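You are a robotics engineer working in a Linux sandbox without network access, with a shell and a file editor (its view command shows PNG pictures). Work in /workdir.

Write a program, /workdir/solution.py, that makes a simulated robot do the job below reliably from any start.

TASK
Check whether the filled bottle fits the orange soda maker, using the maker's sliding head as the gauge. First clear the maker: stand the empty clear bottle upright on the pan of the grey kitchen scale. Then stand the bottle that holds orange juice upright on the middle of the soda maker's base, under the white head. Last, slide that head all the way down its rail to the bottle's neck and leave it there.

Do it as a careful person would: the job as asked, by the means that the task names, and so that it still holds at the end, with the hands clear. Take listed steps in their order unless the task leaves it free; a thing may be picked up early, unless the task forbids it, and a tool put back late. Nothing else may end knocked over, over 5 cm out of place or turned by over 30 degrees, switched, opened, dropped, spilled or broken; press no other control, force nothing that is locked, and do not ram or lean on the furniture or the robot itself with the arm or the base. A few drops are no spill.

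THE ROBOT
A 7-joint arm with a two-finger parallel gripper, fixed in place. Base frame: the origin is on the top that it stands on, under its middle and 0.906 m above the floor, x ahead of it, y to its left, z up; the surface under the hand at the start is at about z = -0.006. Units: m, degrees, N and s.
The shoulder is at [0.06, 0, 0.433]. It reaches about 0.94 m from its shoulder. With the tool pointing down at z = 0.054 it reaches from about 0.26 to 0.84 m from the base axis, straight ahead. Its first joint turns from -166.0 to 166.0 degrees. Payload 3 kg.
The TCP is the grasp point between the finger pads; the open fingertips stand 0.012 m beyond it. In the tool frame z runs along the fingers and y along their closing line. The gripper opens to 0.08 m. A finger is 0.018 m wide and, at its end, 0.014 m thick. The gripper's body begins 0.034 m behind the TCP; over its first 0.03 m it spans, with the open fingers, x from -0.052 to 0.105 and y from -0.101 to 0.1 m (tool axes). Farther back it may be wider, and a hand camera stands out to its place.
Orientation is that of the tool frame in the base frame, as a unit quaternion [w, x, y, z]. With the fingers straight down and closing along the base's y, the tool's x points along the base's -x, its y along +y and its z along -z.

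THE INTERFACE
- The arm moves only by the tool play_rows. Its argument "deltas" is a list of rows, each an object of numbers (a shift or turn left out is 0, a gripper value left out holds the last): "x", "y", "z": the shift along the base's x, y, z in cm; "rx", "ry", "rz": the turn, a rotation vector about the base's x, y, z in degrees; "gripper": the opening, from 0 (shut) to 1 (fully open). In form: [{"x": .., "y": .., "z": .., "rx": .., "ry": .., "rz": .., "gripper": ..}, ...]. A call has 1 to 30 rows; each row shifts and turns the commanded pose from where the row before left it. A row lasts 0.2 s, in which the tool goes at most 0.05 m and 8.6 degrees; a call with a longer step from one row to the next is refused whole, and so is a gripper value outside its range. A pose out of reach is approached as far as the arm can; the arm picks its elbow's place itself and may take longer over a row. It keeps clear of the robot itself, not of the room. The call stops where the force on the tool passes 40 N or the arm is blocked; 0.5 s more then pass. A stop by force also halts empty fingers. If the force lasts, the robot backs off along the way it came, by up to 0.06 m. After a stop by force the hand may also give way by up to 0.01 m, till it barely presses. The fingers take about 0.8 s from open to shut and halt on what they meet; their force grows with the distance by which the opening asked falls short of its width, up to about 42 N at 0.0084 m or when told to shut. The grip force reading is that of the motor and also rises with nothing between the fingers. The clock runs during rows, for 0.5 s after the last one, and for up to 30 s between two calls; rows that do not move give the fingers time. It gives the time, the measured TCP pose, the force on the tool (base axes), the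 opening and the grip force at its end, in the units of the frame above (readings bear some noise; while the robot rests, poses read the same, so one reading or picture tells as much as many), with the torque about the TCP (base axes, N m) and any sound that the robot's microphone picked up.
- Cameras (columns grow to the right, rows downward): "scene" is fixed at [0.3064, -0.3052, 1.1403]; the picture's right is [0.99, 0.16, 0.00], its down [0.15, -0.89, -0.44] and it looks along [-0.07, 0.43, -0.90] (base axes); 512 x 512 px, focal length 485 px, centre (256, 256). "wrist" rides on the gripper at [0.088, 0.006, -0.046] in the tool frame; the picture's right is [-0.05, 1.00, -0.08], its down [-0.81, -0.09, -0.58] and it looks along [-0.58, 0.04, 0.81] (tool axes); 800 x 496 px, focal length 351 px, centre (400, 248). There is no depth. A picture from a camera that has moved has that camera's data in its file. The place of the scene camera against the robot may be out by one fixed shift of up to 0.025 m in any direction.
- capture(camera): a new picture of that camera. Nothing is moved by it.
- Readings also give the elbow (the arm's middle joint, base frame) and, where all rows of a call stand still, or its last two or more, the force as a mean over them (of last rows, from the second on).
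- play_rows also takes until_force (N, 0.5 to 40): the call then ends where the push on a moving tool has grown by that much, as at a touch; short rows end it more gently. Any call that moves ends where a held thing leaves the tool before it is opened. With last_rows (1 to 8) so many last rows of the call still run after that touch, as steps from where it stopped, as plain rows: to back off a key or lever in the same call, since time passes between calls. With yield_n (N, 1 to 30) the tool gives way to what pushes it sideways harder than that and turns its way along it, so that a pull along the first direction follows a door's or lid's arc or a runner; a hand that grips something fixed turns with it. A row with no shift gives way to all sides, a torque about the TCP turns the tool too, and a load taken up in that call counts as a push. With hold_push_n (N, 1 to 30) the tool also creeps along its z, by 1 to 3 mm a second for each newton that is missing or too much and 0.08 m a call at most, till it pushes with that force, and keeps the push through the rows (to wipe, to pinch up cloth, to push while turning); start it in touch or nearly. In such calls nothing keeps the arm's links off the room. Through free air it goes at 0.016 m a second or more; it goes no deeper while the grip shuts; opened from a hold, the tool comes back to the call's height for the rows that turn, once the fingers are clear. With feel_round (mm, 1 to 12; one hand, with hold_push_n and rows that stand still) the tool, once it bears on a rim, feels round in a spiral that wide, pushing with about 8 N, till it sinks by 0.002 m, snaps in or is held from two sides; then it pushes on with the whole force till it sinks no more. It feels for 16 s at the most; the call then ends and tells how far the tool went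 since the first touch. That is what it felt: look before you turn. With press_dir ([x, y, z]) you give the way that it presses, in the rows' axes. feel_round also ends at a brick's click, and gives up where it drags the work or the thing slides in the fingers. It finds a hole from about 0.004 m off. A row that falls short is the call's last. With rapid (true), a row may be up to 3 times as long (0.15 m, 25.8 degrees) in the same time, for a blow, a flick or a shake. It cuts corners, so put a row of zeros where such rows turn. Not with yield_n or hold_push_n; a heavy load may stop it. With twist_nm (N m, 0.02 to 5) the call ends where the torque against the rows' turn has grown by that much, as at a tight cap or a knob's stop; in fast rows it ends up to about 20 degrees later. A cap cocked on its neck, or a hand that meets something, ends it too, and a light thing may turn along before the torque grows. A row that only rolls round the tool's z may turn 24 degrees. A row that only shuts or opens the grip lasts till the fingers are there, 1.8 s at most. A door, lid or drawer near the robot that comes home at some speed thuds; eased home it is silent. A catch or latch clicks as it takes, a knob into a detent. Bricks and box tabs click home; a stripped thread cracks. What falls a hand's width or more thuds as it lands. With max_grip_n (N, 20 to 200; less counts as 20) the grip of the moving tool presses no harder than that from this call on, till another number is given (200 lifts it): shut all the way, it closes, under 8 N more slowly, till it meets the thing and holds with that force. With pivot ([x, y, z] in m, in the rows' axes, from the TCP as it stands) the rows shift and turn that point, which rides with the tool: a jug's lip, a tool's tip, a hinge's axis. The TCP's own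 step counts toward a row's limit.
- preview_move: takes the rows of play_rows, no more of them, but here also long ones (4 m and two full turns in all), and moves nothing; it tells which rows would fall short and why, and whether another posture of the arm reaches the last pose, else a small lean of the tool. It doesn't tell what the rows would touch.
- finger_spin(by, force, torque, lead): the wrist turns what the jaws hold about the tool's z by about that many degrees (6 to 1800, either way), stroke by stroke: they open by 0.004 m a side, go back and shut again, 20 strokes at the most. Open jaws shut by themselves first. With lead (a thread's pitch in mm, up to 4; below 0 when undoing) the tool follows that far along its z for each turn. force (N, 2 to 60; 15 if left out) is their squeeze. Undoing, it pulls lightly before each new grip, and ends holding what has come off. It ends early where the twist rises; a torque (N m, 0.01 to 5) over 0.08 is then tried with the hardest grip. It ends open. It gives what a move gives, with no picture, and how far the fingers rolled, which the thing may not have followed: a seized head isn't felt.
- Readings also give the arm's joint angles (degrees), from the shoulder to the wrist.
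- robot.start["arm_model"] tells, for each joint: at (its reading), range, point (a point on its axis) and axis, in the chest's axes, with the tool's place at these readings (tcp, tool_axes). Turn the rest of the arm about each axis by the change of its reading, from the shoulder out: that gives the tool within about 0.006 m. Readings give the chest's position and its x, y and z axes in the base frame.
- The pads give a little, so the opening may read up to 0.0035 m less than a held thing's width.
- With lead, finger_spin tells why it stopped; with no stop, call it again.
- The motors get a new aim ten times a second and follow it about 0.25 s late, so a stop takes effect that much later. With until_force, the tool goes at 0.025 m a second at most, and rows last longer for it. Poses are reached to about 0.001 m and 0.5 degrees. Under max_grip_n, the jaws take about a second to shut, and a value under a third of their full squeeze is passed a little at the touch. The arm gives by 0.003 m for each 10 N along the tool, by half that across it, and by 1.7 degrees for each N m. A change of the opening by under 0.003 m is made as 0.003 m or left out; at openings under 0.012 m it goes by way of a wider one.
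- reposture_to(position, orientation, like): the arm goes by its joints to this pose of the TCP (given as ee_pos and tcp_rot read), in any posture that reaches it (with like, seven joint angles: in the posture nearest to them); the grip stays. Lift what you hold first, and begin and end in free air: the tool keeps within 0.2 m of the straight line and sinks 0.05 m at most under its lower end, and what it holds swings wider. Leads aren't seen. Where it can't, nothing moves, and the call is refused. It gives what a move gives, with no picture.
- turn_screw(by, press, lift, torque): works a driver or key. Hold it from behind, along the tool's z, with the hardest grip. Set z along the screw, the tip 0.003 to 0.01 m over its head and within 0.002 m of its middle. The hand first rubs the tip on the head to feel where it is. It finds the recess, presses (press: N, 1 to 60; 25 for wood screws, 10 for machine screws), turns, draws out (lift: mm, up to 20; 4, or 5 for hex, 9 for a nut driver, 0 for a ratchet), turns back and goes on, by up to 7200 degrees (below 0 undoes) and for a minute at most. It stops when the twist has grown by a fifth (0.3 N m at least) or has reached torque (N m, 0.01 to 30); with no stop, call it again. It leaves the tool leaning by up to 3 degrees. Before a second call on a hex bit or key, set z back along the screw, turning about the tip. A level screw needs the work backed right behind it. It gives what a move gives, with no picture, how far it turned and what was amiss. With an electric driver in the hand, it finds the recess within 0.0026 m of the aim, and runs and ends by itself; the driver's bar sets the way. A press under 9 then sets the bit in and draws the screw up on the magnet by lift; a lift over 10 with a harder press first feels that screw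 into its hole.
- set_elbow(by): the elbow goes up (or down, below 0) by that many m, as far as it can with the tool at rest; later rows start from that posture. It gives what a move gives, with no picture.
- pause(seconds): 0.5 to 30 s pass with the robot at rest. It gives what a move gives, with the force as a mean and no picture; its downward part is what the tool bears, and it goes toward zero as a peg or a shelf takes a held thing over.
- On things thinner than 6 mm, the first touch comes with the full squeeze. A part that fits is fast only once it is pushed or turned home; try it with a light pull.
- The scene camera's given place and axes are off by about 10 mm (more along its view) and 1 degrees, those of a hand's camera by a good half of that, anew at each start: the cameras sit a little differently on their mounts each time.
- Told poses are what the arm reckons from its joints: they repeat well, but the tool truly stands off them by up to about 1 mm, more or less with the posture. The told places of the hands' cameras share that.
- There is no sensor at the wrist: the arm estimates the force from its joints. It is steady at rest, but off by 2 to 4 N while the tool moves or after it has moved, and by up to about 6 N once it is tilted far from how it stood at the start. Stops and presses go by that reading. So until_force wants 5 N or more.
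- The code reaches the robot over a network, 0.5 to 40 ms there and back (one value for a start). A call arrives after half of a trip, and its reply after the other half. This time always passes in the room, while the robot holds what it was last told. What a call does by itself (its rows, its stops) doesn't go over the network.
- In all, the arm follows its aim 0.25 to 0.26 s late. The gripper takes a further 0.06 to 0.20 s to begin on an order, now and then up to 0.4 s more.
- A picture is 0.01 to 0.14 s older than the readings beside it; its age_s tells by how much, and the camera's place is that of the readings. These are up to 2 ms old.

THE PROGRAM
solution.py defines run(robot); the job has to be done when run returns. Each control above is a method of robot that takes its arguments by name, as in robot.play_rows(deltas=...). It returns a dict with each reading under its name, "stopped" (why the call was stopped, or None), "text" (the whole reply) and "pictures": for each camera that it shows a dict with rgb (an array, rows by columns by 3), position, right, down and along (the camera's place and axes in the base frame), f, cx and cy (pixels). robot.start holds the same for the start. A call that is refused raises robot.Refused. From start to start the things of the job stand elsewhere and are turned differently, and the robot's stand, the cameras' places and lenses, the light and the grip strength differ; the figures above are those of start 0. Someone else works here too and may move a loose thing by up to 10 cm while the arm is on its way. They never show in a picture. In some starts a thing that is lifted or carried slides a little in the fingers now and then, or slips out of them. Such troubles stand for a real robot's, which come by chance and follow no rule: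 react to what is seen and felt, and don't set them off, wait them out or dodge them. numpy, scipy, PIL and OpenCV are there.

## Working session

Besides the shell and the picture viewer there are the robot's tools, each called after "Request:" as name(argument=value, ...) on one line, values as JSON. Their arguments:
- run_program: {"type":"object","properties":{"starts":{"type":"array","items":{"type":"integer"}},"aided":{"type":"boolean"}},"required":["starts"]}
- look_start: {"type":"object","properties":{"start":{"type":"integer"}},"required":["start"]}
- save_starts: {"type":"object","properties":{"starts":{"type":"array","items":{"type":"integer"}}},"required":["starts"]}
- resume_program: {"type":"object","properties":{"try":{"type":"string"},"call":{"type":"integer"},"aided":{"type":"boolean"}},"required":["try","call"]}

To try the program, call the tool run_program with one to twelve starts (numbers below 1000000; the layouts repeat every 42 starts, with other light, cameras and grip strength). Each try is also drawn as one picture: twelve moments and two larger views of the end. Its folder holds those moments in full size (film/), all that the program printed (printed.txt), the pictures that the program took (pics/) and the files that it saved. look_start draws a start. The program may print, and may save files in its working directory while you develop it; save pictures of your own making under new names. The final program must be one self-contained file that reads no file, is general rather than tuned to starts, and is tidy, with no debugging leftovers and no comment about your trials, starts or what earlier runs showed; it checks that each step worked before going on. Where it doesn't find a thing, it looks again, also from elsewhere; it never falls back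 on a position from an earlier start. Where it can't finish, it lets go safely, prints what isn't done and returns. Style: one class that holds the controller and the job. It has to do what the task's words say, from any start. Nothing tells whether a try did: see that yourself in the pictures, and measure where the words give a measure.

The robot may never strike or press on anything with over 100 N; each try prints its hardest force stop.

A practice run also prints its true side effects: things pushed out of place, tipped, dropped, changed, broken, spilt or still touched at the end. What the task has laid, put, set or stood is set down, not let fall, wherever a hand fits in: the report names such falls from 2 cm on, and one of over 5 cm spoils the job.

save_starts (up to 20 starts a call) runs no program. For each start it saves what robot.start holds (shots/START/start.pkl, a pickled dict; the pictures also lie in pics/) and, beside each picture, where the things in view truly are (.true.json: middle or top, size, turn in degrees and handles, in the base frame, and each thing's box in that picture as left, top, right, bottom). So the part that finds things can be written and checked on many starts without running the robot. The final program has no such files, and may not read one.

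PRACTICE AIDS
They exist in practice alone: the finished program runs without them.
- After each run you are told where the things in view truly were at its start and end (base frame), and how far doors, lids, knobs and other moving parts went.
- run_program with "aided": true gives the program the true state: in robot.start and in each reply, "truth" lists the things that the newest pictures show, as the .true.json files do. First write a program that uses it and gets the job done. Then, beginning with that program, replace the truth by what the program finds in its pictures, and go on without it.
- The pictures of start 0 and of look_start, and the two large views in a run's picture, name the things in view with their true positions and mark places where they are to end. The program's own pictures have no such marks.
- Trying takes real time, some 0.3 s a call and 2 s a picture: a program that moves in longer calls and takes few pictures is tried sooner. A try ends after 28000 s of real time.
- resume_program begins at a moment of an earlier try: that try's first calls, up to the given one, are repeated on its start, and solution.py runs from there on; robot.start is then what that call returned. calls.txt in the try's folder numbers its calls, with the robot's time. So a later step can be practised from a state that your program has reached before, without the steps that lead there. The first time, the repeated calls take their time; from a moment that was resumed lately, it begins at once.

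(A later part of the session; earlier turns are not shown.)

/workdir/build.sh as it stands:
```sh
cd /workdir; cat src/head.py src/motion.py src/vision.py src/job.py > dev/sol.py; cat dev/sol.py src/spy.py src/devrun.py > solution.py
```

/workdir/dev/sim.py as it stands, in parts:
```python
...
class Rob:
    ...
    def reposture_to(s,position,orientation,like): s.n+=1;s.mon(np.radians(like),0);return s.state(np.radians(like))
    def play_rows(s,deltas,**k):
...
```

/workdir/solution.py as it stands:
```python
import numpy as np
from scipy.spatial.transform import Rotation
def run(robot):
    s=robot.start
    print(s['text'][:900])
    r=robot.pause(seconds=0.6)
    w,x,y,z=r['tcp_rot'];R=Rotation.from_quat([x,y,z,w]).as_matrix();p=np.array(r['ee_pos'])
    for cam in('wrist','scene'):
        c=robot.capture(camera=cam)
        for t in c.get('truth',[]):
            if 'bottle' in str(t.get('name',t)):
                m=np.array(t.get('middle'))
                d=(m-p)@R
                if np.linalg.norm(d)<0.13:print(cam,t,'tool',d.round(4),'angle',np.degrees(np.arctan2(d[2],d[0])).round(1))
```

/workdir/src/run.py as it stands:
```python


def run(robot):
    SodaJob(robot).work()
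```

View /workdir/runs/031_start41/film.png

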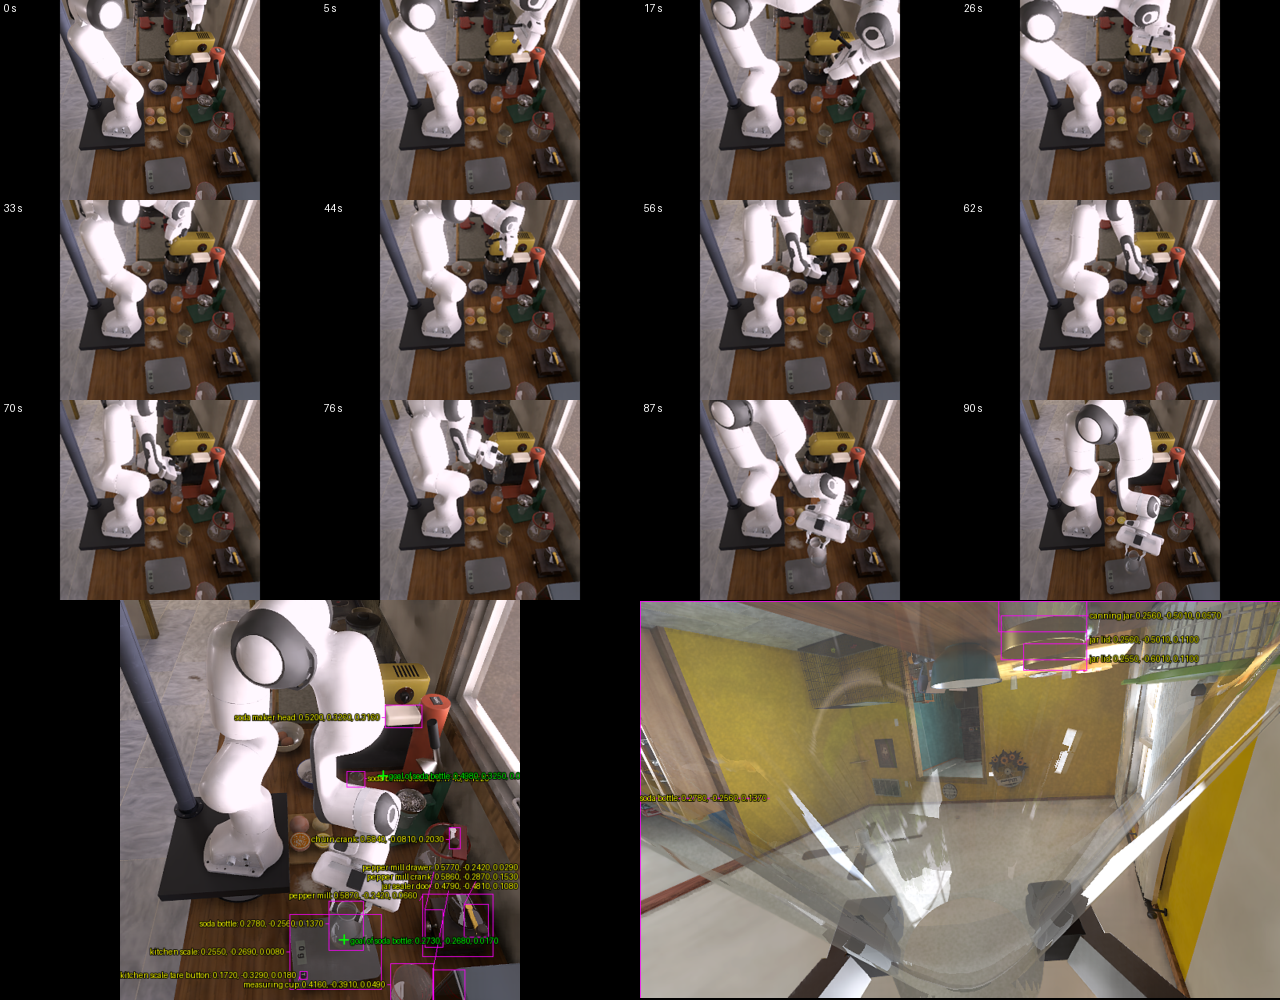

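```bash
cd /workdir; cat > src/probe.py <<'EOF'
import numpy as np
from scipy.spatial.transform import Rotation
def run(robot):
    r=robot.start
    print(r['ee_pos'],r['joint angles'],r['force'],r['grip_width'],r['stopped'])
    w,x,y,z=r['tcp_rot'];R=Rotation.from_quat([x,y,z,w]).as_matrix();p=np.array(r['ee_pos'])
    c=robot.capture(camera='wrist')
    for t in c.get('truth',[]):
        if t['name']=='soda bottle':
            d=(np.array(t['centre'])-p)@R
            if np.linalg.norm(d)<0.13:print(t['centre'],t['tilt'],'tool',d.round(4),'angle',np.degrees(np.arctan2(d[2],d[0])).round(1),'pitch',np.degrees(np.arcsin(-R[2,2])).round(1))
EOF
cp src/probe.py solution.py
```

```text
(no output)
```

Request:
resume_program(try="030_start41", call=55, aided=true)

```text
start 41: the program ran to its end; ended at 83 s after 1 calls; force stops 0; side effects: soda bottle is still touched; picture: runs/032_start41/film.png
truly, at the start (base frame, m): soda bottle middle [0.498, 0.325, 0.118], turned -88.0 degrees; kitchen scale pan top [0.273, -0.268, 0.017], turned -87.0 degrees; soda bottle middle [0.365, 0.174, 0.102], turned 67.0 degrees; soda maker base top [0.498, 0.325, 0.015], turned -88.0 degrees; soda maker head middle [0.52, 0.326, 0.316], slid to 0.0004 (shut 0.0, open 0.075); soda maker gas button middle [0.623, 0.331, 0.361], slid to -0.0 (shut 0.0, open 0.003); citrus press lever middle [0.561, 0.132, 0.311], turned to 59.9 degrees (shut -8.0, open 70.0); stand mixer speed dial middle [0.574, 0.471, 0.287], turned to 0.0 degrees (shut 0.0, open 120.0); stand mixer head middle [0.5, 0.544, 0.284], turned to -0.0 degrees (shut 0.0, open 50.0)
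truly, at the end (base frame, m): soda bottle middle [0.291, -0.026, 0.358], turned 96.0 degrees; kitchen scale pan top [0.273, -0.268, 0.017], turned -87.0 degrees; soda bottle middle [0.365, 0.174, 0.102], turned 67.0 degrees; soda maker head middle [0.52, 0.326, 0.316], slid to 0.0005 (shut 0.0, open 0.075); citrus press lever middle [0.561, 0.132, 0.311], turned to 59.9 degrees (shut -8.0, open 70.0); churn crank middle [0.584, -0.081, 0.203], turned to -0.0 degrees (shut 0.0, open 360.0); cream jug middle [0.377, -0.083, 0.054], turned -90.0 degrees; lemon half middle [0.256, 0.059, 0.025], turned -90.0 degrees; orange half middle [0.183, 0.06, 0.027], turned -90.0 degrees
truly, parts that move: soda maker head slides from 0 (shut) to 75 (open) mm: 0.4 at the start, 0.4 to 0.5 on the way, 0.5 at the end; soda maker gas button slides from 0 (shut) to 3 (open) mm: -0 at the start, -0 to -0 on the way, -0 at the end; citrus press lever turns from -8 (shut) to 70 (open) degrees: 59.9 at the start, 59.9 to 59.9 on the way, 59.9 at the end; stand mixer speed dial turns from 0 (shut) to 120 (open) degrees: 0 at the start, 0 to 0 on the way, 0 at the end; stand mixer head turns from 0 (shut) to 50 (open) degrees: -0 at the start, -0 to -0 on the way, -0 at the end; churn crank turns from 0 (shut) to 360 (open) degrees: -0 at the start, -0 to -0 on the way, -0 at the end; kitchen window sash slides from 0 (shut) to 305 (open) mm: -0 at the start, -0 to -0 on the way, -0 at the end; pepper mill crank turns from 0 (shut) to 360 (open) degrees: -0 at the start, -0 to -0 on the way, -0 at the end
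[0.2837, -0.0286, 0.4531] [4.3, -11.4, 0.3, 136.6, -12.2, 123.9, -190.7] [-0.1, 2.3, -2.0] 0.0428 None
[0.291, -0.026, 0.358] 4 tool [ 0.092  -0.0004  0.0252] angle 15.3 pitch 20.0
```

Request:
resume_program(try="030_start41", call=57, aided=true)

```text
start 41: the program ran to its end; ended at 86 s after 1 calls; force stops 0; side effects: soda bottle is still touched; picture: runs/033_start41/film.png
truly, at the start (base frame, m): soda bottle middle [0.498, 0.325, 0.118], turned -88.0 degrees; kitchen scale pan top [0.273, -0.268, 0.017], turned -87.0 degrees; soda bottle middle [0.365, 0.174, 0.102], turned 67.0 degrees; soda maker base top [0.498, 0.325, 0.015], turned -88.0 degrees; soda maker head middle [0.52, 0.326, 0.316], slid to 0.0004 (shut 0.0, open 0.075); soda maker gas button middle [0.623, 0.331, 0.361], slid to -0.0 (shut 0.0, open 0.003); citrus press lever middle [0.561, 0.132, 0.311], turned to 59.9 degrees (shut -8.0, open 70.0); stand mixer speed dial middle [0.574, 0.471, 0.287], turned to 0.0 degrees (shut 0.0, open 120.0); stand mixer head middle [0.5, 0.544, 0.284], turned to -0.0 degrees (shut 0.0, open 50.0)
truly, at the end (base frame, m): soda bottle middle [0.284, -0.271, 0.249], turned 142.0 degrees; kitchen scale pan top [0.273, -0.268, 0.017], turned -87.0 degrees; soda bottle middle [0.365, 0.174, 0.102], turned 67.0 degrees; soda maker head middle [0.52, 0.326, 0.316], slid to 0.0005 (shut 0.0, open 0.075); kitchen scale middle [0.255, -0.269, 0.008], turned -87.0 degrees; kitchen scale tare button middle [0.172, -0.329, 0.018], slid to -0.0 (shut 0.0, open 0.002); measuring cup middle [0.416, -0.391, 0.049], turned -90.0 degrees; cream jug middle [0.377, -0.083, 0.054], turned -90.0 degrees; pepper mill crank middle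 [0.586, -0.287, 0.153], turned to -0.0 degrees (shut 0.0, open 360.0); jar sealer door middle [0.479, -0.481, 0.108], turned to 0.0 degrees (shut 0.0, open 110.0); churn crank middle [0.584, -0.081, 0.203], turned to -0.0 degrees (shut 0.0, open 360.0); pepper mill middle [0.587, -0.242, 0.066], turned -90.0 degrees; pepper mill drawer middle [0.577, -0.242, 0.029], slid to 0.0 (shut 0.0, open 0.08)
truly, parts that move: soda maker head slides from 0 (shut) to 75 (open) mm: 0.4 at the start, 0.4 to 0.5 on the way, 0.5 at the end; soda maker gas button slides from 0 (shut) to 3 (open) mm: -0 at the start, -0 to -0 on the way, -0 at the end; citrus press lever turns from -8 (shut) to 70 (open) degrees: 59.9 at the start, 59.9 to 59.9 on the way, 59.9 at the end; stand mixer speed dial turns from 0 (shut) to 120 (open) degrees: 0 at the start, 0 to 0 on the way, 0 at the end; stand mixer head turns from 0 (shut) to 50 (open) degrees: -0 at the start, -0 to -0 on the way, -0 at the end; churn crank turns from 0 (shut) to 360 (open) degrees: -0 at the start, -0 to -0 on the way, -0 at the end; kitchen scale tare button slides from 0 (shut) to 2 (open) mm: -0 at the start, -0 to -0 on the way, -0 at the end; pepper mill crank turns from 0 (shut) to 360 (open) degrees: -0 at the start, -0 to -0 on the way, -0 at the end
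[0.2729, -0.2687, 0.3438] [-20.5, -17.0, -0.6, 163.6, -73.2, 77.0, -207.1] [-1.3, 3.0, -1.3] 0.043 None
[0.284, -0.271, 0.249] 7 tool [ 0.0907 -0.0001  0.0297] angle 18.1 pitch 20.1
```

Request:
resume_program(try="030_start41", call=50, aided=true)

```text
start 41: the program ran to its end; ended at 76 s after 1 calls; force stops 0; side effects: soda bottle is still touched; picture: runs/034_start41/film.png
truly, at the start (base frame, m): soda bottle middle [0.498, 0.325, 0.118], turned -88.0 degrees; kitchen scale pan top [0.273, -0.268, 0.017], turned -87.0 degrees; soda bottle middle [0.365, 0.174, 0.102], turned 67.0 degrees; soda maker base top [0.498, 0.325, 0.015], turned -88.0 degrees; soda maker head middle [0.52, 0.326, 0.316], slid to 0.0004 (shut 0.0, open 0.075); soda maker gas button middle [0.623, 0.331, 0.361], slid to -0.0 (shut 0.0, open 0.003); citrus press lever middle [0.561, 0.132, 0.311], turned to 59.9 degrees (shut -8.0, open 70.0); stand mixer speed dial middle [0.574, 0.471, 0.287], turned to 0.0 degrees (shut 0.0, open 120.0); stand mixer head middle [0.5, 0.544, 0.284], turned to -0.0 degrees (shut 0.0, open 50.0)
truly, at the end (base frame, m): soda bottle middle [0.388, 0.302, 0.246], turned -109.0 degrees; kitchen scale pan top [0.273, -0.268, 0.017], turned -87.0 degrees; soda bottle middle [0.365, 0.174, 0.102], turned 67.0 degrees; soda maker base top [0.498, 0.325, 0.015], turned -88.0 degrees; soda maker head middle [0.52, 0.326, 0.316], slid to 0.0005 (shut 0.0, open 0.075); citrus press lever middle [0.561, 0.132, 0.311], turned to 59.9 degrees (shut -8.0, open 70.0); soda maker gas button middle [0.623, 0.331, 0.361], slid to -0.0 (shut 0.0, open 0.003); stand mixer speed dial middle [0.574, 0.471, 0.287], turned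 to 0.0 degrees (shut 0.0, open 120.0); stand mixer head middle [0.5, 0.544, 0.284], turned to -0.0 degrees (shut 0.0, open 50.0); soda maker middle [0.553, 0.328, 0.179], turned -88.0 degrees; stand mixer beater middle [0.419, 0.544, 0.13], turned to 0.0 degrees (shut 0.0, open 180.0); mixer bowl middle [0.419, 0.526, 0.114], turned -90.0 degrees; rice bowl middle [0.255, 0.357, 0.032], turned -89.0 degrees; drinking glass middle [0.537, 0.128, 0.05], turned -79.0 degrees; lemon half middle [0.256, 0.144, 0.025], turned -90.0 degrees; citrus press middle [0.559, 0.132, 0.106], turned -79.0 degrees
truly, parts that move: soda maker head slides from 0 (shut) to 75 (open) mm: 0.4 at the start, 0.4 to 0.5 on the way, 0.5 at the end; soda maker gas button slides from 0 (shut) to 3 (open) mm: -0 at the start, -0 to -0 on the way, -0 at the end; citrus press lever turns from -8 (shut) to 70 (open) degrees: 59.9 at the start, 59.9 to 59.9 on the way, 59.9 at the end; stand mixer speed dial turns from 0 (shut) to 120 (open) degrees: 0 at the start, 0 to 0 on the way, 0 at the end; stand mixer head turns from 0 (shut) to 50 (open) degrees: -0 at the start, -0 to -0 on the way, -0 at the end; churn crank turns from 0 (shut) to 360 (open) degrees: -0 at the start, -0 to -0 on the way, -0 at the end; kitchen window sash slides from 0 (shut) to 305 (open) mm: -0 at the start, -0 to -0 on the way, -0 at the end; pepper mill crank turns from 0 (shut) to 360 (open) degrees: -0 at the start, -0 to -0 on the way, -0 at the end
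[0.3858, 0.2893, 0.3395] [72.2, -8.6, -10.8, 155.8, -93.8, 65.4, -207.2] [2.8, 2.5, -2.0] 0.0432 None
[0.388, 0.302, 0.246] 7 tool [0.0889 0.0008 0.0317] angle 19.6 pitch 20.1
```

Request:
resume_program(try="030_start41", call=53, aided=true)

```text
start 41: the program ran to its end; ended at 80 s after 1 calls; force stops 0; side effects: soda bottle is still touched; picture: runs/035_start41/film.png
truly, at the start (base frame, m): soda bottle middle [0.498, 0.325, 0.118], turned -88.0 degrees; kitchen scale pan top [0.273, -0.268, 0.017], turned -87.0 degrees; soda bottle middle [0.365, 0.174, 0.102], turned 67.0 degrees; soda maker base top [0.498, 0.325, 0.015], turned -88.0 degrees; soda maker head middle [0.52, 0.326, 0.316], slid to 0.0004 (shut 0.0, open 0.075); soda maker gas button middle [0.623, 0.331, 0.361], slid to -0.0 (shut 0.0, open 0.003); citrus press lever middle [0.561, 0.132, 0.311], turned to 59.9 degrees (shut -8.0, open 70.0); stand mixer speed dial middle [0.574, 0.471, 0.287], turned to 0.0 degrees (shut 0.0, open 120.0); stand mixer head middle [0.5, 0.544, 0.284], turned to -0.0 degrees (shut 0.0, open 50.0)
truly, at the end (base frame, m): soda bottle middle [0.196, 0.224, 0.316], turned 176.0 degrees; kitchen scale pan top [0.273, -0.268, 0.017], turned -87.0 degrees; soda bottle middle [0.365, 0.174, 0.102], turned 67.0 degrees; soda maker base top [0.498, 0.325, 0.015], turned -88.0 degrees; soda maker head middle [0.52, 0.326, 0.316], slid to 0.0005 (shut 0.0, open 0.075); citrus press lever middle [0.561, 0.132, 0.311], turned to 59.9 degrees (shut -8.0, open 70.0); orange half middle [0.183, 0.145, 0.027], turned -90.0 degrees; lemon half middle [0.256, 0.144, 0.025], turned -90.0 degrees; rice bowl middle [0.255, 0.357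, 0.032], turned -89.0 degrees; orange half middle [0.183, 0.06, 0.027], turned -90.0 degrees; lemon half middle [0.256, 0.059, 0.025], turned -90.0 degrees; fruit board middle [0.218, 0.1, 0.005], turned -90.0 degrees; soda maker gas button middle [0.623, 0.331, 0.361], slid to -0.0 (shut 0.0, open 0.003)
truly, parts that move: soda maker head slides from 0 (shut) to 75 (open) mm: 0.4 at the start, 0.4 to 0.5 on the way, 0.5 at the end; soda maker gas button slides from 0 (shut) to 3 (open) mm: -0 at the start, -0 to -0 on the way, -0 at the end; citrus press lever turns from -8 (shut) to 70 (open) degrees: 59.9 at the start, 59.9 to 59.9 on the way, 59.9 at the end; stand mixer speed dial turns from 0 (shut) to 120 (open) degrees: 0 at the start, 0 to 0 on the way, 0 at the end; stand mixer head turns from 0 (shut) to 50 (open) degrees: -0 at the start, -0 to -0 on the way, -0 at the end
[0.1962, 0.2231, 0.4104] [74.8, -3.5, -1.9, 134.7, -16.7, 116.9, -193.2] [1.7, 2.2, -4.0] 0.0432 None
[0.196, 0.224, 0.316] 0 tool [ 0.0889 -0.0003  0.0318] angle 19.7 pitch 20.2
```

Request:
resume_program(try="030_start41", call=59, aided=true)

```text
start 41: the program ran to its end; ended at 88 s after 1 calls; force stops 0; side effects: soda bottle is still touched; picture: runs/036_start41/film.png
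truly, at the start (base frame, m): soda bottle middle [0.498, 0.325, 0.118], turned -88.0 degrees; kitchen scale pan top [0.273, -0.268, 0.017], turned -87.0 degrees; soda bottle middle [0.365, 0.174, 0.102], turned 67.0 degrees; soda maker base top [0.498, 0.325, 0.015], turned -88.0 degrees; soda maker head middle [0.52, 0.326, 0.316], slid to 0.0004 (shut 0.0, open 0.075); soda maker gas button middle [0.623, 0.331, 0.361], slid to -0.0 (shut 0.0, open 0.003); citrus press lever middle [0.561, 0.132, 0.311], turned to 59.9 degrees (shut -8.0, open 70.0); stand mixer speed dial middle [0.574, 0.471, 0.287], turned to 0.0 degrees (shut 0.0, open 120.0); stand mixer head middle [0.5, 0.544, 0.284], turned to -0.0 degrees (shut 0.0, open 50.0)
truly, at the end (base frame, m): soda bottle middle [0.274, -0.267, 0.193], turned 145.0 degrees; soda bottle middle [0.365, 0.174, 0.102], turned 67.0 degrees; soda maker head middle [0.52, 0.326, 0.316], slid to 0.0005 (shut 0.0, open 0.075); kitchen scale middle [0.255, -0.269, 0.008], turned -87.0 degrees; kitchen scale tare button middle [0.172, -0.329, 0.018], slid to -0.0 (shut 0.0, open 0.002); measuring cup middle [0.416, -0.391, 0.049], turned -90.0 degrees; pepper mill crank middle [0.586, -0.287, 0.153], turned to -0.0 degrees (shut 0.0, open 360.0); jar sealer door middle [0.479, -0.481, 0.108], turned to 0.0 degrees (shut 0.0, open 110.0); churn crank middle [0.584, -0.081, 0.203], turned to -0.0 degrees (shut 0.0, open 360.0); jar lid middle [0.255, -0.601, 0.11], turned -90.0 degrees; pepper mill middle [0.587, -0.242, 0.066], turned -90.0 degrees; pepper mill drawer middle [0.577, -0.242, 0.029], slid to 0.0 (shut 0.0, open 0.08); lemon half middle [0.256, 0.059, 0.025], turned -90.0 degrees; orange half middle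 [0.183, 0.06, 0.027], turned -90.0 degrees; butter churn middle [0.599, -0.042, 0.091], turned -111.0 degrees
truly, parts that move: soda maker head slides from 0 (shut) to 75 (open) mm: 0.4 at the start, 0.4 to 0.5 on the way, 0.5 at the end; soda maker gas button slides from 0 (shut) to 3 (open) mm: -0 at the start, -0 to -0 on the way, -0 at the end; citrus press lever turns from -8 (shut) to 70 (open) degrees: 59.9 at the start, 59.9 to 59.9 on the way, 59.9 at the end; stand mixer speed dial turns from 0 (shut) to 120 (open) degrees: 0 at the start, 0 to 0 on the way, 0 at the end; stand mixer head turns from 0 (shut) to 50 (open) degrees: -0 at the start, -0 to -0 on the way, -0 at the end; churn crank turns from 0 (shut) to 360 (open) degrees: -0 at the start, -0 to -0 on the way, -0 at the end; kitchen scale tare button slides from 0 (shut) to 2 (open) mm: -0 at the start, -0 to -0 on the way, -0 at the end; pepper mill crank turns from 0 (shut) to 360 (open) degrees: -0 at the start, -0 to -0 on the way, -0 at the end
[0.2727, -0.2692, 0.2879] [-20.8, -5.4, -1.3, 162.3, -76.8, 73.9, -203.8] [0.1, 1.7, -0.6] 0.043 None
[0.274, -0.267, 0.193] 2 tool [ 0.09   -0.0002  0.0301] angle 18.5 pitch 20.1
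```

```bash
cd /workdir; cat > solution.py <<'EOF'
def run(robot):
    print(robot.start['text'])
    print(robot.pause(seconds=0.6)['text'])
EOF
grep -h -A5 -B1 "play_r 3 .* g 0.00" runs/027_start9[0-5]/trace.txt | grep play_r | cut -c1-260 | tail -40
```

```text
(no output)
```

Request:
resume_program(try="030_start32", call=164, aided=true)

```text
start 32: the program ran to its end; ended at 273 s after 1 calls; force stops 2, the hardest at 40 N; side effects: soda head is still touched; picture: runs/037_start32/film.png
truly, at the start (base frame, m): soda bottle middle [0.51, 0.355, 0.112], turned -94.0 degrees; kitchen scale pan top [0.27, -0.201, 0.011], turned -104.0 degrees; soda bottle middle [0.379, 0.308, 0.096], turned -95.0 degrees; soda maker base top [0.51, 0.355, 0.009], turned -94.0 degrees; soda maker head middle [0.532, 0.353, 0.31], slid to 0.0004 (shut 0.0, open 0.075); stand mixer head middle [0.537, 0.576, 0.278], turned to -0.0 degrees (shut 0.0, open 50.0)
truly, at the end (base frame, m): soda bottle middle [0.269, -0.2, 0.114], turned 116.0 degrees; kitchen scale pan top [0.27, -0.201, 0.011], turned -104.0 degrees; soda bottle middle [0.51, 0.354, 0.112], turned -91.0 degrees; soda maker head middle [0.532, 0.353, 0.235], slid to 0.075 (shut 0.0, open 0.075); soda maker gas button middle [0.635, 0.345, 0.356], slid to -0.0 (shut 0.0, open 0.003); soda maker middle [0.565, 0.35, 0.173], turned -94.0 degrees; stand mixer speed dial middle [0.604, 0.497, 0.281], turned to 0.0 degrees (shut 0.0, open 120.0); citrus press lever middle [0.561, 0.145, 0.305], turned to 59.9 degrees (shut -8.0, open 70.0); stand mixer head middle [0.537, 0.576, 0.278], turned to -0.0 degrees (shut 0.0, open 50.0); stand mixer beater middle [0.456, 0.583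, 0.124], turned to 0.0 degrees (shut 0.0, open 180.0); mixer bowl middle [0.455, 0.565, 0.108], turned -95.0 degrees; drinking glass middle [0.538, 0.151, 0.045], turned -105.0 degrees; stand mixer middle [0.526, 0.577, 0.105], turned -95.0 degrees; citrus press middle [0.56, 0.145, 0.1], turned -105.0 degrees; rice bowl middle [0.183, 0.389, 0.026], turned -101.0 degrees; butter churn middle [0.524, -0.033, 0.085], turned -75.0 degrees
truly, parts that move: soda maker head slides from 0 (shut) to 75 (open) mm: 0.4 at the start, 0.4 to 75 on the way, 75 at the end; stand mixer head turns from 0 (shut) to 50 (open) degrees: -0 at the start, -0 to -0 on the way, -0 at the end; soda maker gas button slides from 0 (shut) to 3 (open) mm: -0 at the start, -0 to -0 on the way, -0 at the end; citrus press lever turns from -8 (shut) to 70 (open) degrees: 59.9 at the start, 59.9 to 59.9 on the way, 59.9 at the end; churn crank turns from 0 (shut) to 360 (open) degrees: -0 at the start, -0 to -0 on the way, -0 at the end; kitchen window sash slides from 0 (shut) to 305 (open) mm: -0 at the start, -0 to -0 on the way, -0 at the end; pepper mill crank turns from 0 (shut) to 360 (open) degrees: -0 at the start, -0 to -0 on the way, -0 at the end; stand mixer speed dial turns from 0 (shut) to 120 (open) degrees: 0 at the start, 0 to 0 on the way, 0 at the end
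time_s: 271.5
ee_pos: [0.5108, 0.3539, 0.2654]
tcp_rot: [0.0, 0.038, 0.999, 0.0]
force: [1.2, -0.4, 1.0]
wrist_torque: [0.25, 0.16, 0.12]
grip_width: 0.0
gripper_force: 0.0
joint angles: [36.9, 17.3, 1.2, 122.2, -0.6, 40.5, 42.8]
elbow: [0.1969, 0.1049, 0.71]
joints allow a turn about the tool's z of: [80.0, -290.0]
chest position: [0.0, 0.0001, 0.433]
chest axes: [[1.0, 0.0, 0.0], [0.0, 1.0, 0.0], [0.0, 0.0, 1.0]]
stops so far: 2, the hardest at 40 N
stopped in row 15: the force on the tool passed its limit at 40 N (the readings are from after the stop); the commanded pose is now the measured one
time_s: 272.6
ee_pos: [0.5109, 0.3538, 0.2655]
tcp_rot: [0.001, 0.038, 0.999, 0.0]
force: [1.2, -0.6, 0.1]
mean force: [1.28, -0.35, 0.13]
wrist_torque: [0.26, 0.14, 0.14]
grip_width: 0.0
gripper_force: 0.0
joint angles: [36.9, 17.2, 1.2, 122.2, -0.6, 40.5, 42.8]
elbow: [0.1969, 0.1049, 0.71]
chest position: [0.0, 0.0001, 0.433]
chest axes: [[1.0, 0.0, 0.0], [0.0, 1.0, 0.0], [0.0, 0.0, 1.0]]
stops so far: 2, the hardest at 40 N
```

```bash
cd /workdir; cat > solution.py <<'EOF'
import numpy as np
from scipy.spatial.transform import Rotation
def run(robot):
    r=robot.start; p0=np.array(r['ee_pos']); q=r['tcp_rot']
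    def ang(r):
        w,x,y,z=r['tcp_rot'];R=Rotation.from_quat([x,y,z,w]).as_matrix();p=np.array(r['ee_pos'])
        c=robot.capture(camera='wrist')
        for t in c.get('truth',[]):
            if t['name']=='soda bottle':
                d=(np.array(t['centre'])-p)@R
                if np.linalg.norm(d)<0.13:return '%.0f/%.0f/%.0f/%.1f'%(np.degrees(np.arctan2(d[2],d[0]))-20,1e3*np.linalg.norm(d),t['yaw'],1e3*r['grip_width'])
    for force in (None,20,200):
        if force: r=robot.play_rows(deltas=[{'gripper':0},{},{}],max_grip_n=force)
        out=[]
        for k in range(30):
            r=robot.reposture_to(position=[p0[0],p0[1],(0.245,0.305)[k%2]],orientation=q,like=r['joint angles'])
            out.append(ang(r))
        print(force,r['gripper_force'],*out)
EOF
```

```text
(no output)
```

Request:
resume_program(try="030_start41", call=59, aided=true)

```text
start 41: the program ran to its end; ended at 191 s after 182 calls; force stops 0; side effects: soda bottle is still touched; picture: runs/038_start41/film.png
truly, at the start (base frame, m): soda bottle middle [0.498, 0.325, 0.118], turned -88.0 degrees; kitchen scale pan top [0.273, -0.268, 0.017], turned -87.0 degrees; soda bottle middle [0.365, 0.174, 0.102], turned 67.0 degrees; soda maker base top [0.498, 0.325, 0.015], turned -88.0 degrees; soda maker head middle [0.52, 0.326, 0.316], slid to 0.0004 (shut 0.0, open 0.075); soda maker gas button middle [0.623, 0.331, 0.361], slid to -0.0 (shut 0.0, open 0.003); citrus press lever middle [0.561, 0.132, 0.311], turned to 59.9 degrees (shut -8.0, open 70.0); stand mixer speed dial middle [0.574, 0.471, 0.287], turned to 0.0 degrees (shut 0.0, open 120.0); stand mixer head middle [0.5, 0.544, 0.284], turned to -0.0 degrees (shut 0.0, open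 50.0)
truly, at the end (base frame, m): soda bottle middle [0.279, -0.257, 0.21], turned 135.0 degrees; kitchen scale pan top [0.273, -0.268, 0.017], turned -87.0 degrees; soda bottle middle [0.365, 0.174, 0.102], turned 67.0 degrees; soda maker head middle [0.52, 0.326, 0.316], slid to 0.0005 (shut 0.0, open 0.075); kitchen scale middle [0.255, -0.269, 0.008], turned -87.0 degrees; kitchen scale tare button middle [0.172, -0.329, 0.018], slid to -0.0 (shut 0.0, open 0.002); measuring cup middle [0.416, -0.391, 0.049], turned -90.0 degrees; cream jug middle [0.377, -0.083, 0.054], turned -90.0 degrees; pepper mill crank middle [0.586, -0.287, 0.153], turned to -0.0 degrees (shut 0.0, open 360.0); jar sealer door middle [0.479, -0.481, 0.108], turned to 0.0 degrees (shut 0.0, open 110.0); churn crank middle [0.584, -0.081, 0.203], turned to -0.0 degrees (shut 0.0, open 360.0); jar lid middle [0.255, -0.601, 0.11], turned -90.0 degrees; pepper mill middle [0.587, -0.242, 0.066], turned -90.0 degrees; pepper mill drawer middle [0.577, -0.242, 0.029], slid to 0.0 (shut 0.0, open 0.08); lemon half middle [0.256, 0.059, 0.025], turned -90.0 degrees; orange half middle [0.183, 0.06, 0.027], turned -90.0 degrees
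truly, parts that move: soda maker head slides from 0 (shut) to 75 (open) mm: 0.4 at the start, 0.4 to 0.5 on the way, 0.5 at the end; soda maker gas button slides from 0 (shut) to 3 (open) mm: -0 at the start, -0 to -0 on the way, -0 at the end; citrus press lever turns from -8 (shut) to 70 (open) degrees: 59.9 at the start, 59.9 to 59.9 on the way, 59.9 at the end; stand mixer speed dial turns from 0 (shut) to 120 (open) degrees: 0 at the start, 0 to 0 on the way, 0 at the end; stand mixer head turns from 0 (shut) to 50 (open) degrees: -0 at the start, -0 to -0 on the way, -0 at the end; churn crank turns from 0 (shut) to 360 (open) degrees: -0 at the start, -0 to -0 on the way, -0 at the end; kitchen scale tare button slides from 0 (shut) to 2 (open) mm: -0 at the start, -0 to -0 on the way, -0 at the end; pepper mill crank turns from 0 (shut) to 360 (open) degrees: -0 at the start, -0 to -0 on the way, -0 at the end
None 36.4 -5/96/143/42.8 -4/95/143/42.8 -5/96/143/42.8 -5/95/143/42.8 -5/95/143/42.8 -5/95/143/42.8 -4/96/143/42.8 -5/95/143/42.8 -4/96/143/42.8 -4/95/143/42.8 -5/96/143/42.8 -4/95/143/42.8 -4/96/143/42.8 -4/96/143/42.8 -5/96/143/42.8 -4/96/143/42.8 -4/95/143/42.8 -8/97/136/41.8 -8/96/136/41.8 -8/96/136/41.8 -8/96/136/41.8 -8/96/136/41.8 -8/96/136/41.8 -8/96/136/41.8 -8/97/135/41.8 -8/96/136/41.8 -8/97/136/41.8 -8/96/135/41.8 -8/96/136/41.8 -8/97/135/41.8
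20 21.7 -8/96/136/41.8 -8/96/136/41.8 -8/96/136/41.8 -8/96/136/41.8 -8/96/135/41.8 -8/96/135/41.8 -8/97/135/41.8 -8/96/135/41.8 -8/96/135/41.8 -8/96/135/41.8 -8/96/135/41.8 -7/96/135/41.8 -8/96/135/41.8 -8/96/135/41.8 -8/97/135/41.8 -8/96/135/41.8 -8/96/135/41.8 -8/96/135/41.8 -8/96/135/41.8 -8/96/135/41.8 -7/96/135/41.8 -8/96/135/41.8 -8/96/135/41.8 -7/96/135/41.8 -8/96/135/41.8 -8/96/135/41.8 -8/96/135/41.8 -8/96/135/41.8 -8/96/135/41.8 -8/96/135/41.8
200 43.3 -8/96/135/41.8 -8/96/135/41.8 -8/97/135/41.8 -7/96/135/41.8 -8/96/135/41.8 -7/96/135/41.8 -8/96/135/41.8 -8/96/135/41.8 -8/97/135/41.8 -8/96/135/41.8 -8/97/135/41.8 -7/96/135/41.8 -7/96/135/41.8 -8/96/135/41.8 -7/96/135/41.8 -8/96/135/41.8 -8/96/135/41.8 -8/96/135/41.8 -8/96/135/41.8 -8/95/135/41.8 -8/97/135/41.8 -8/96/135/41.8 -8/96/135/41.8 -8/96/135/41.8 -8/96/135/41.8 -8/97/135/41.8 -8/96/135/41.8 -8/96/135/41.8 -8/96/135/41.8 -8/96/135/41.8
```

```bash
cd /workdir; sh build.sh; cat dev/sol.py src/run.py > solution.py; cmp solution.py runs/030_start30/solution.py && echo identical
```

```text
identical
```

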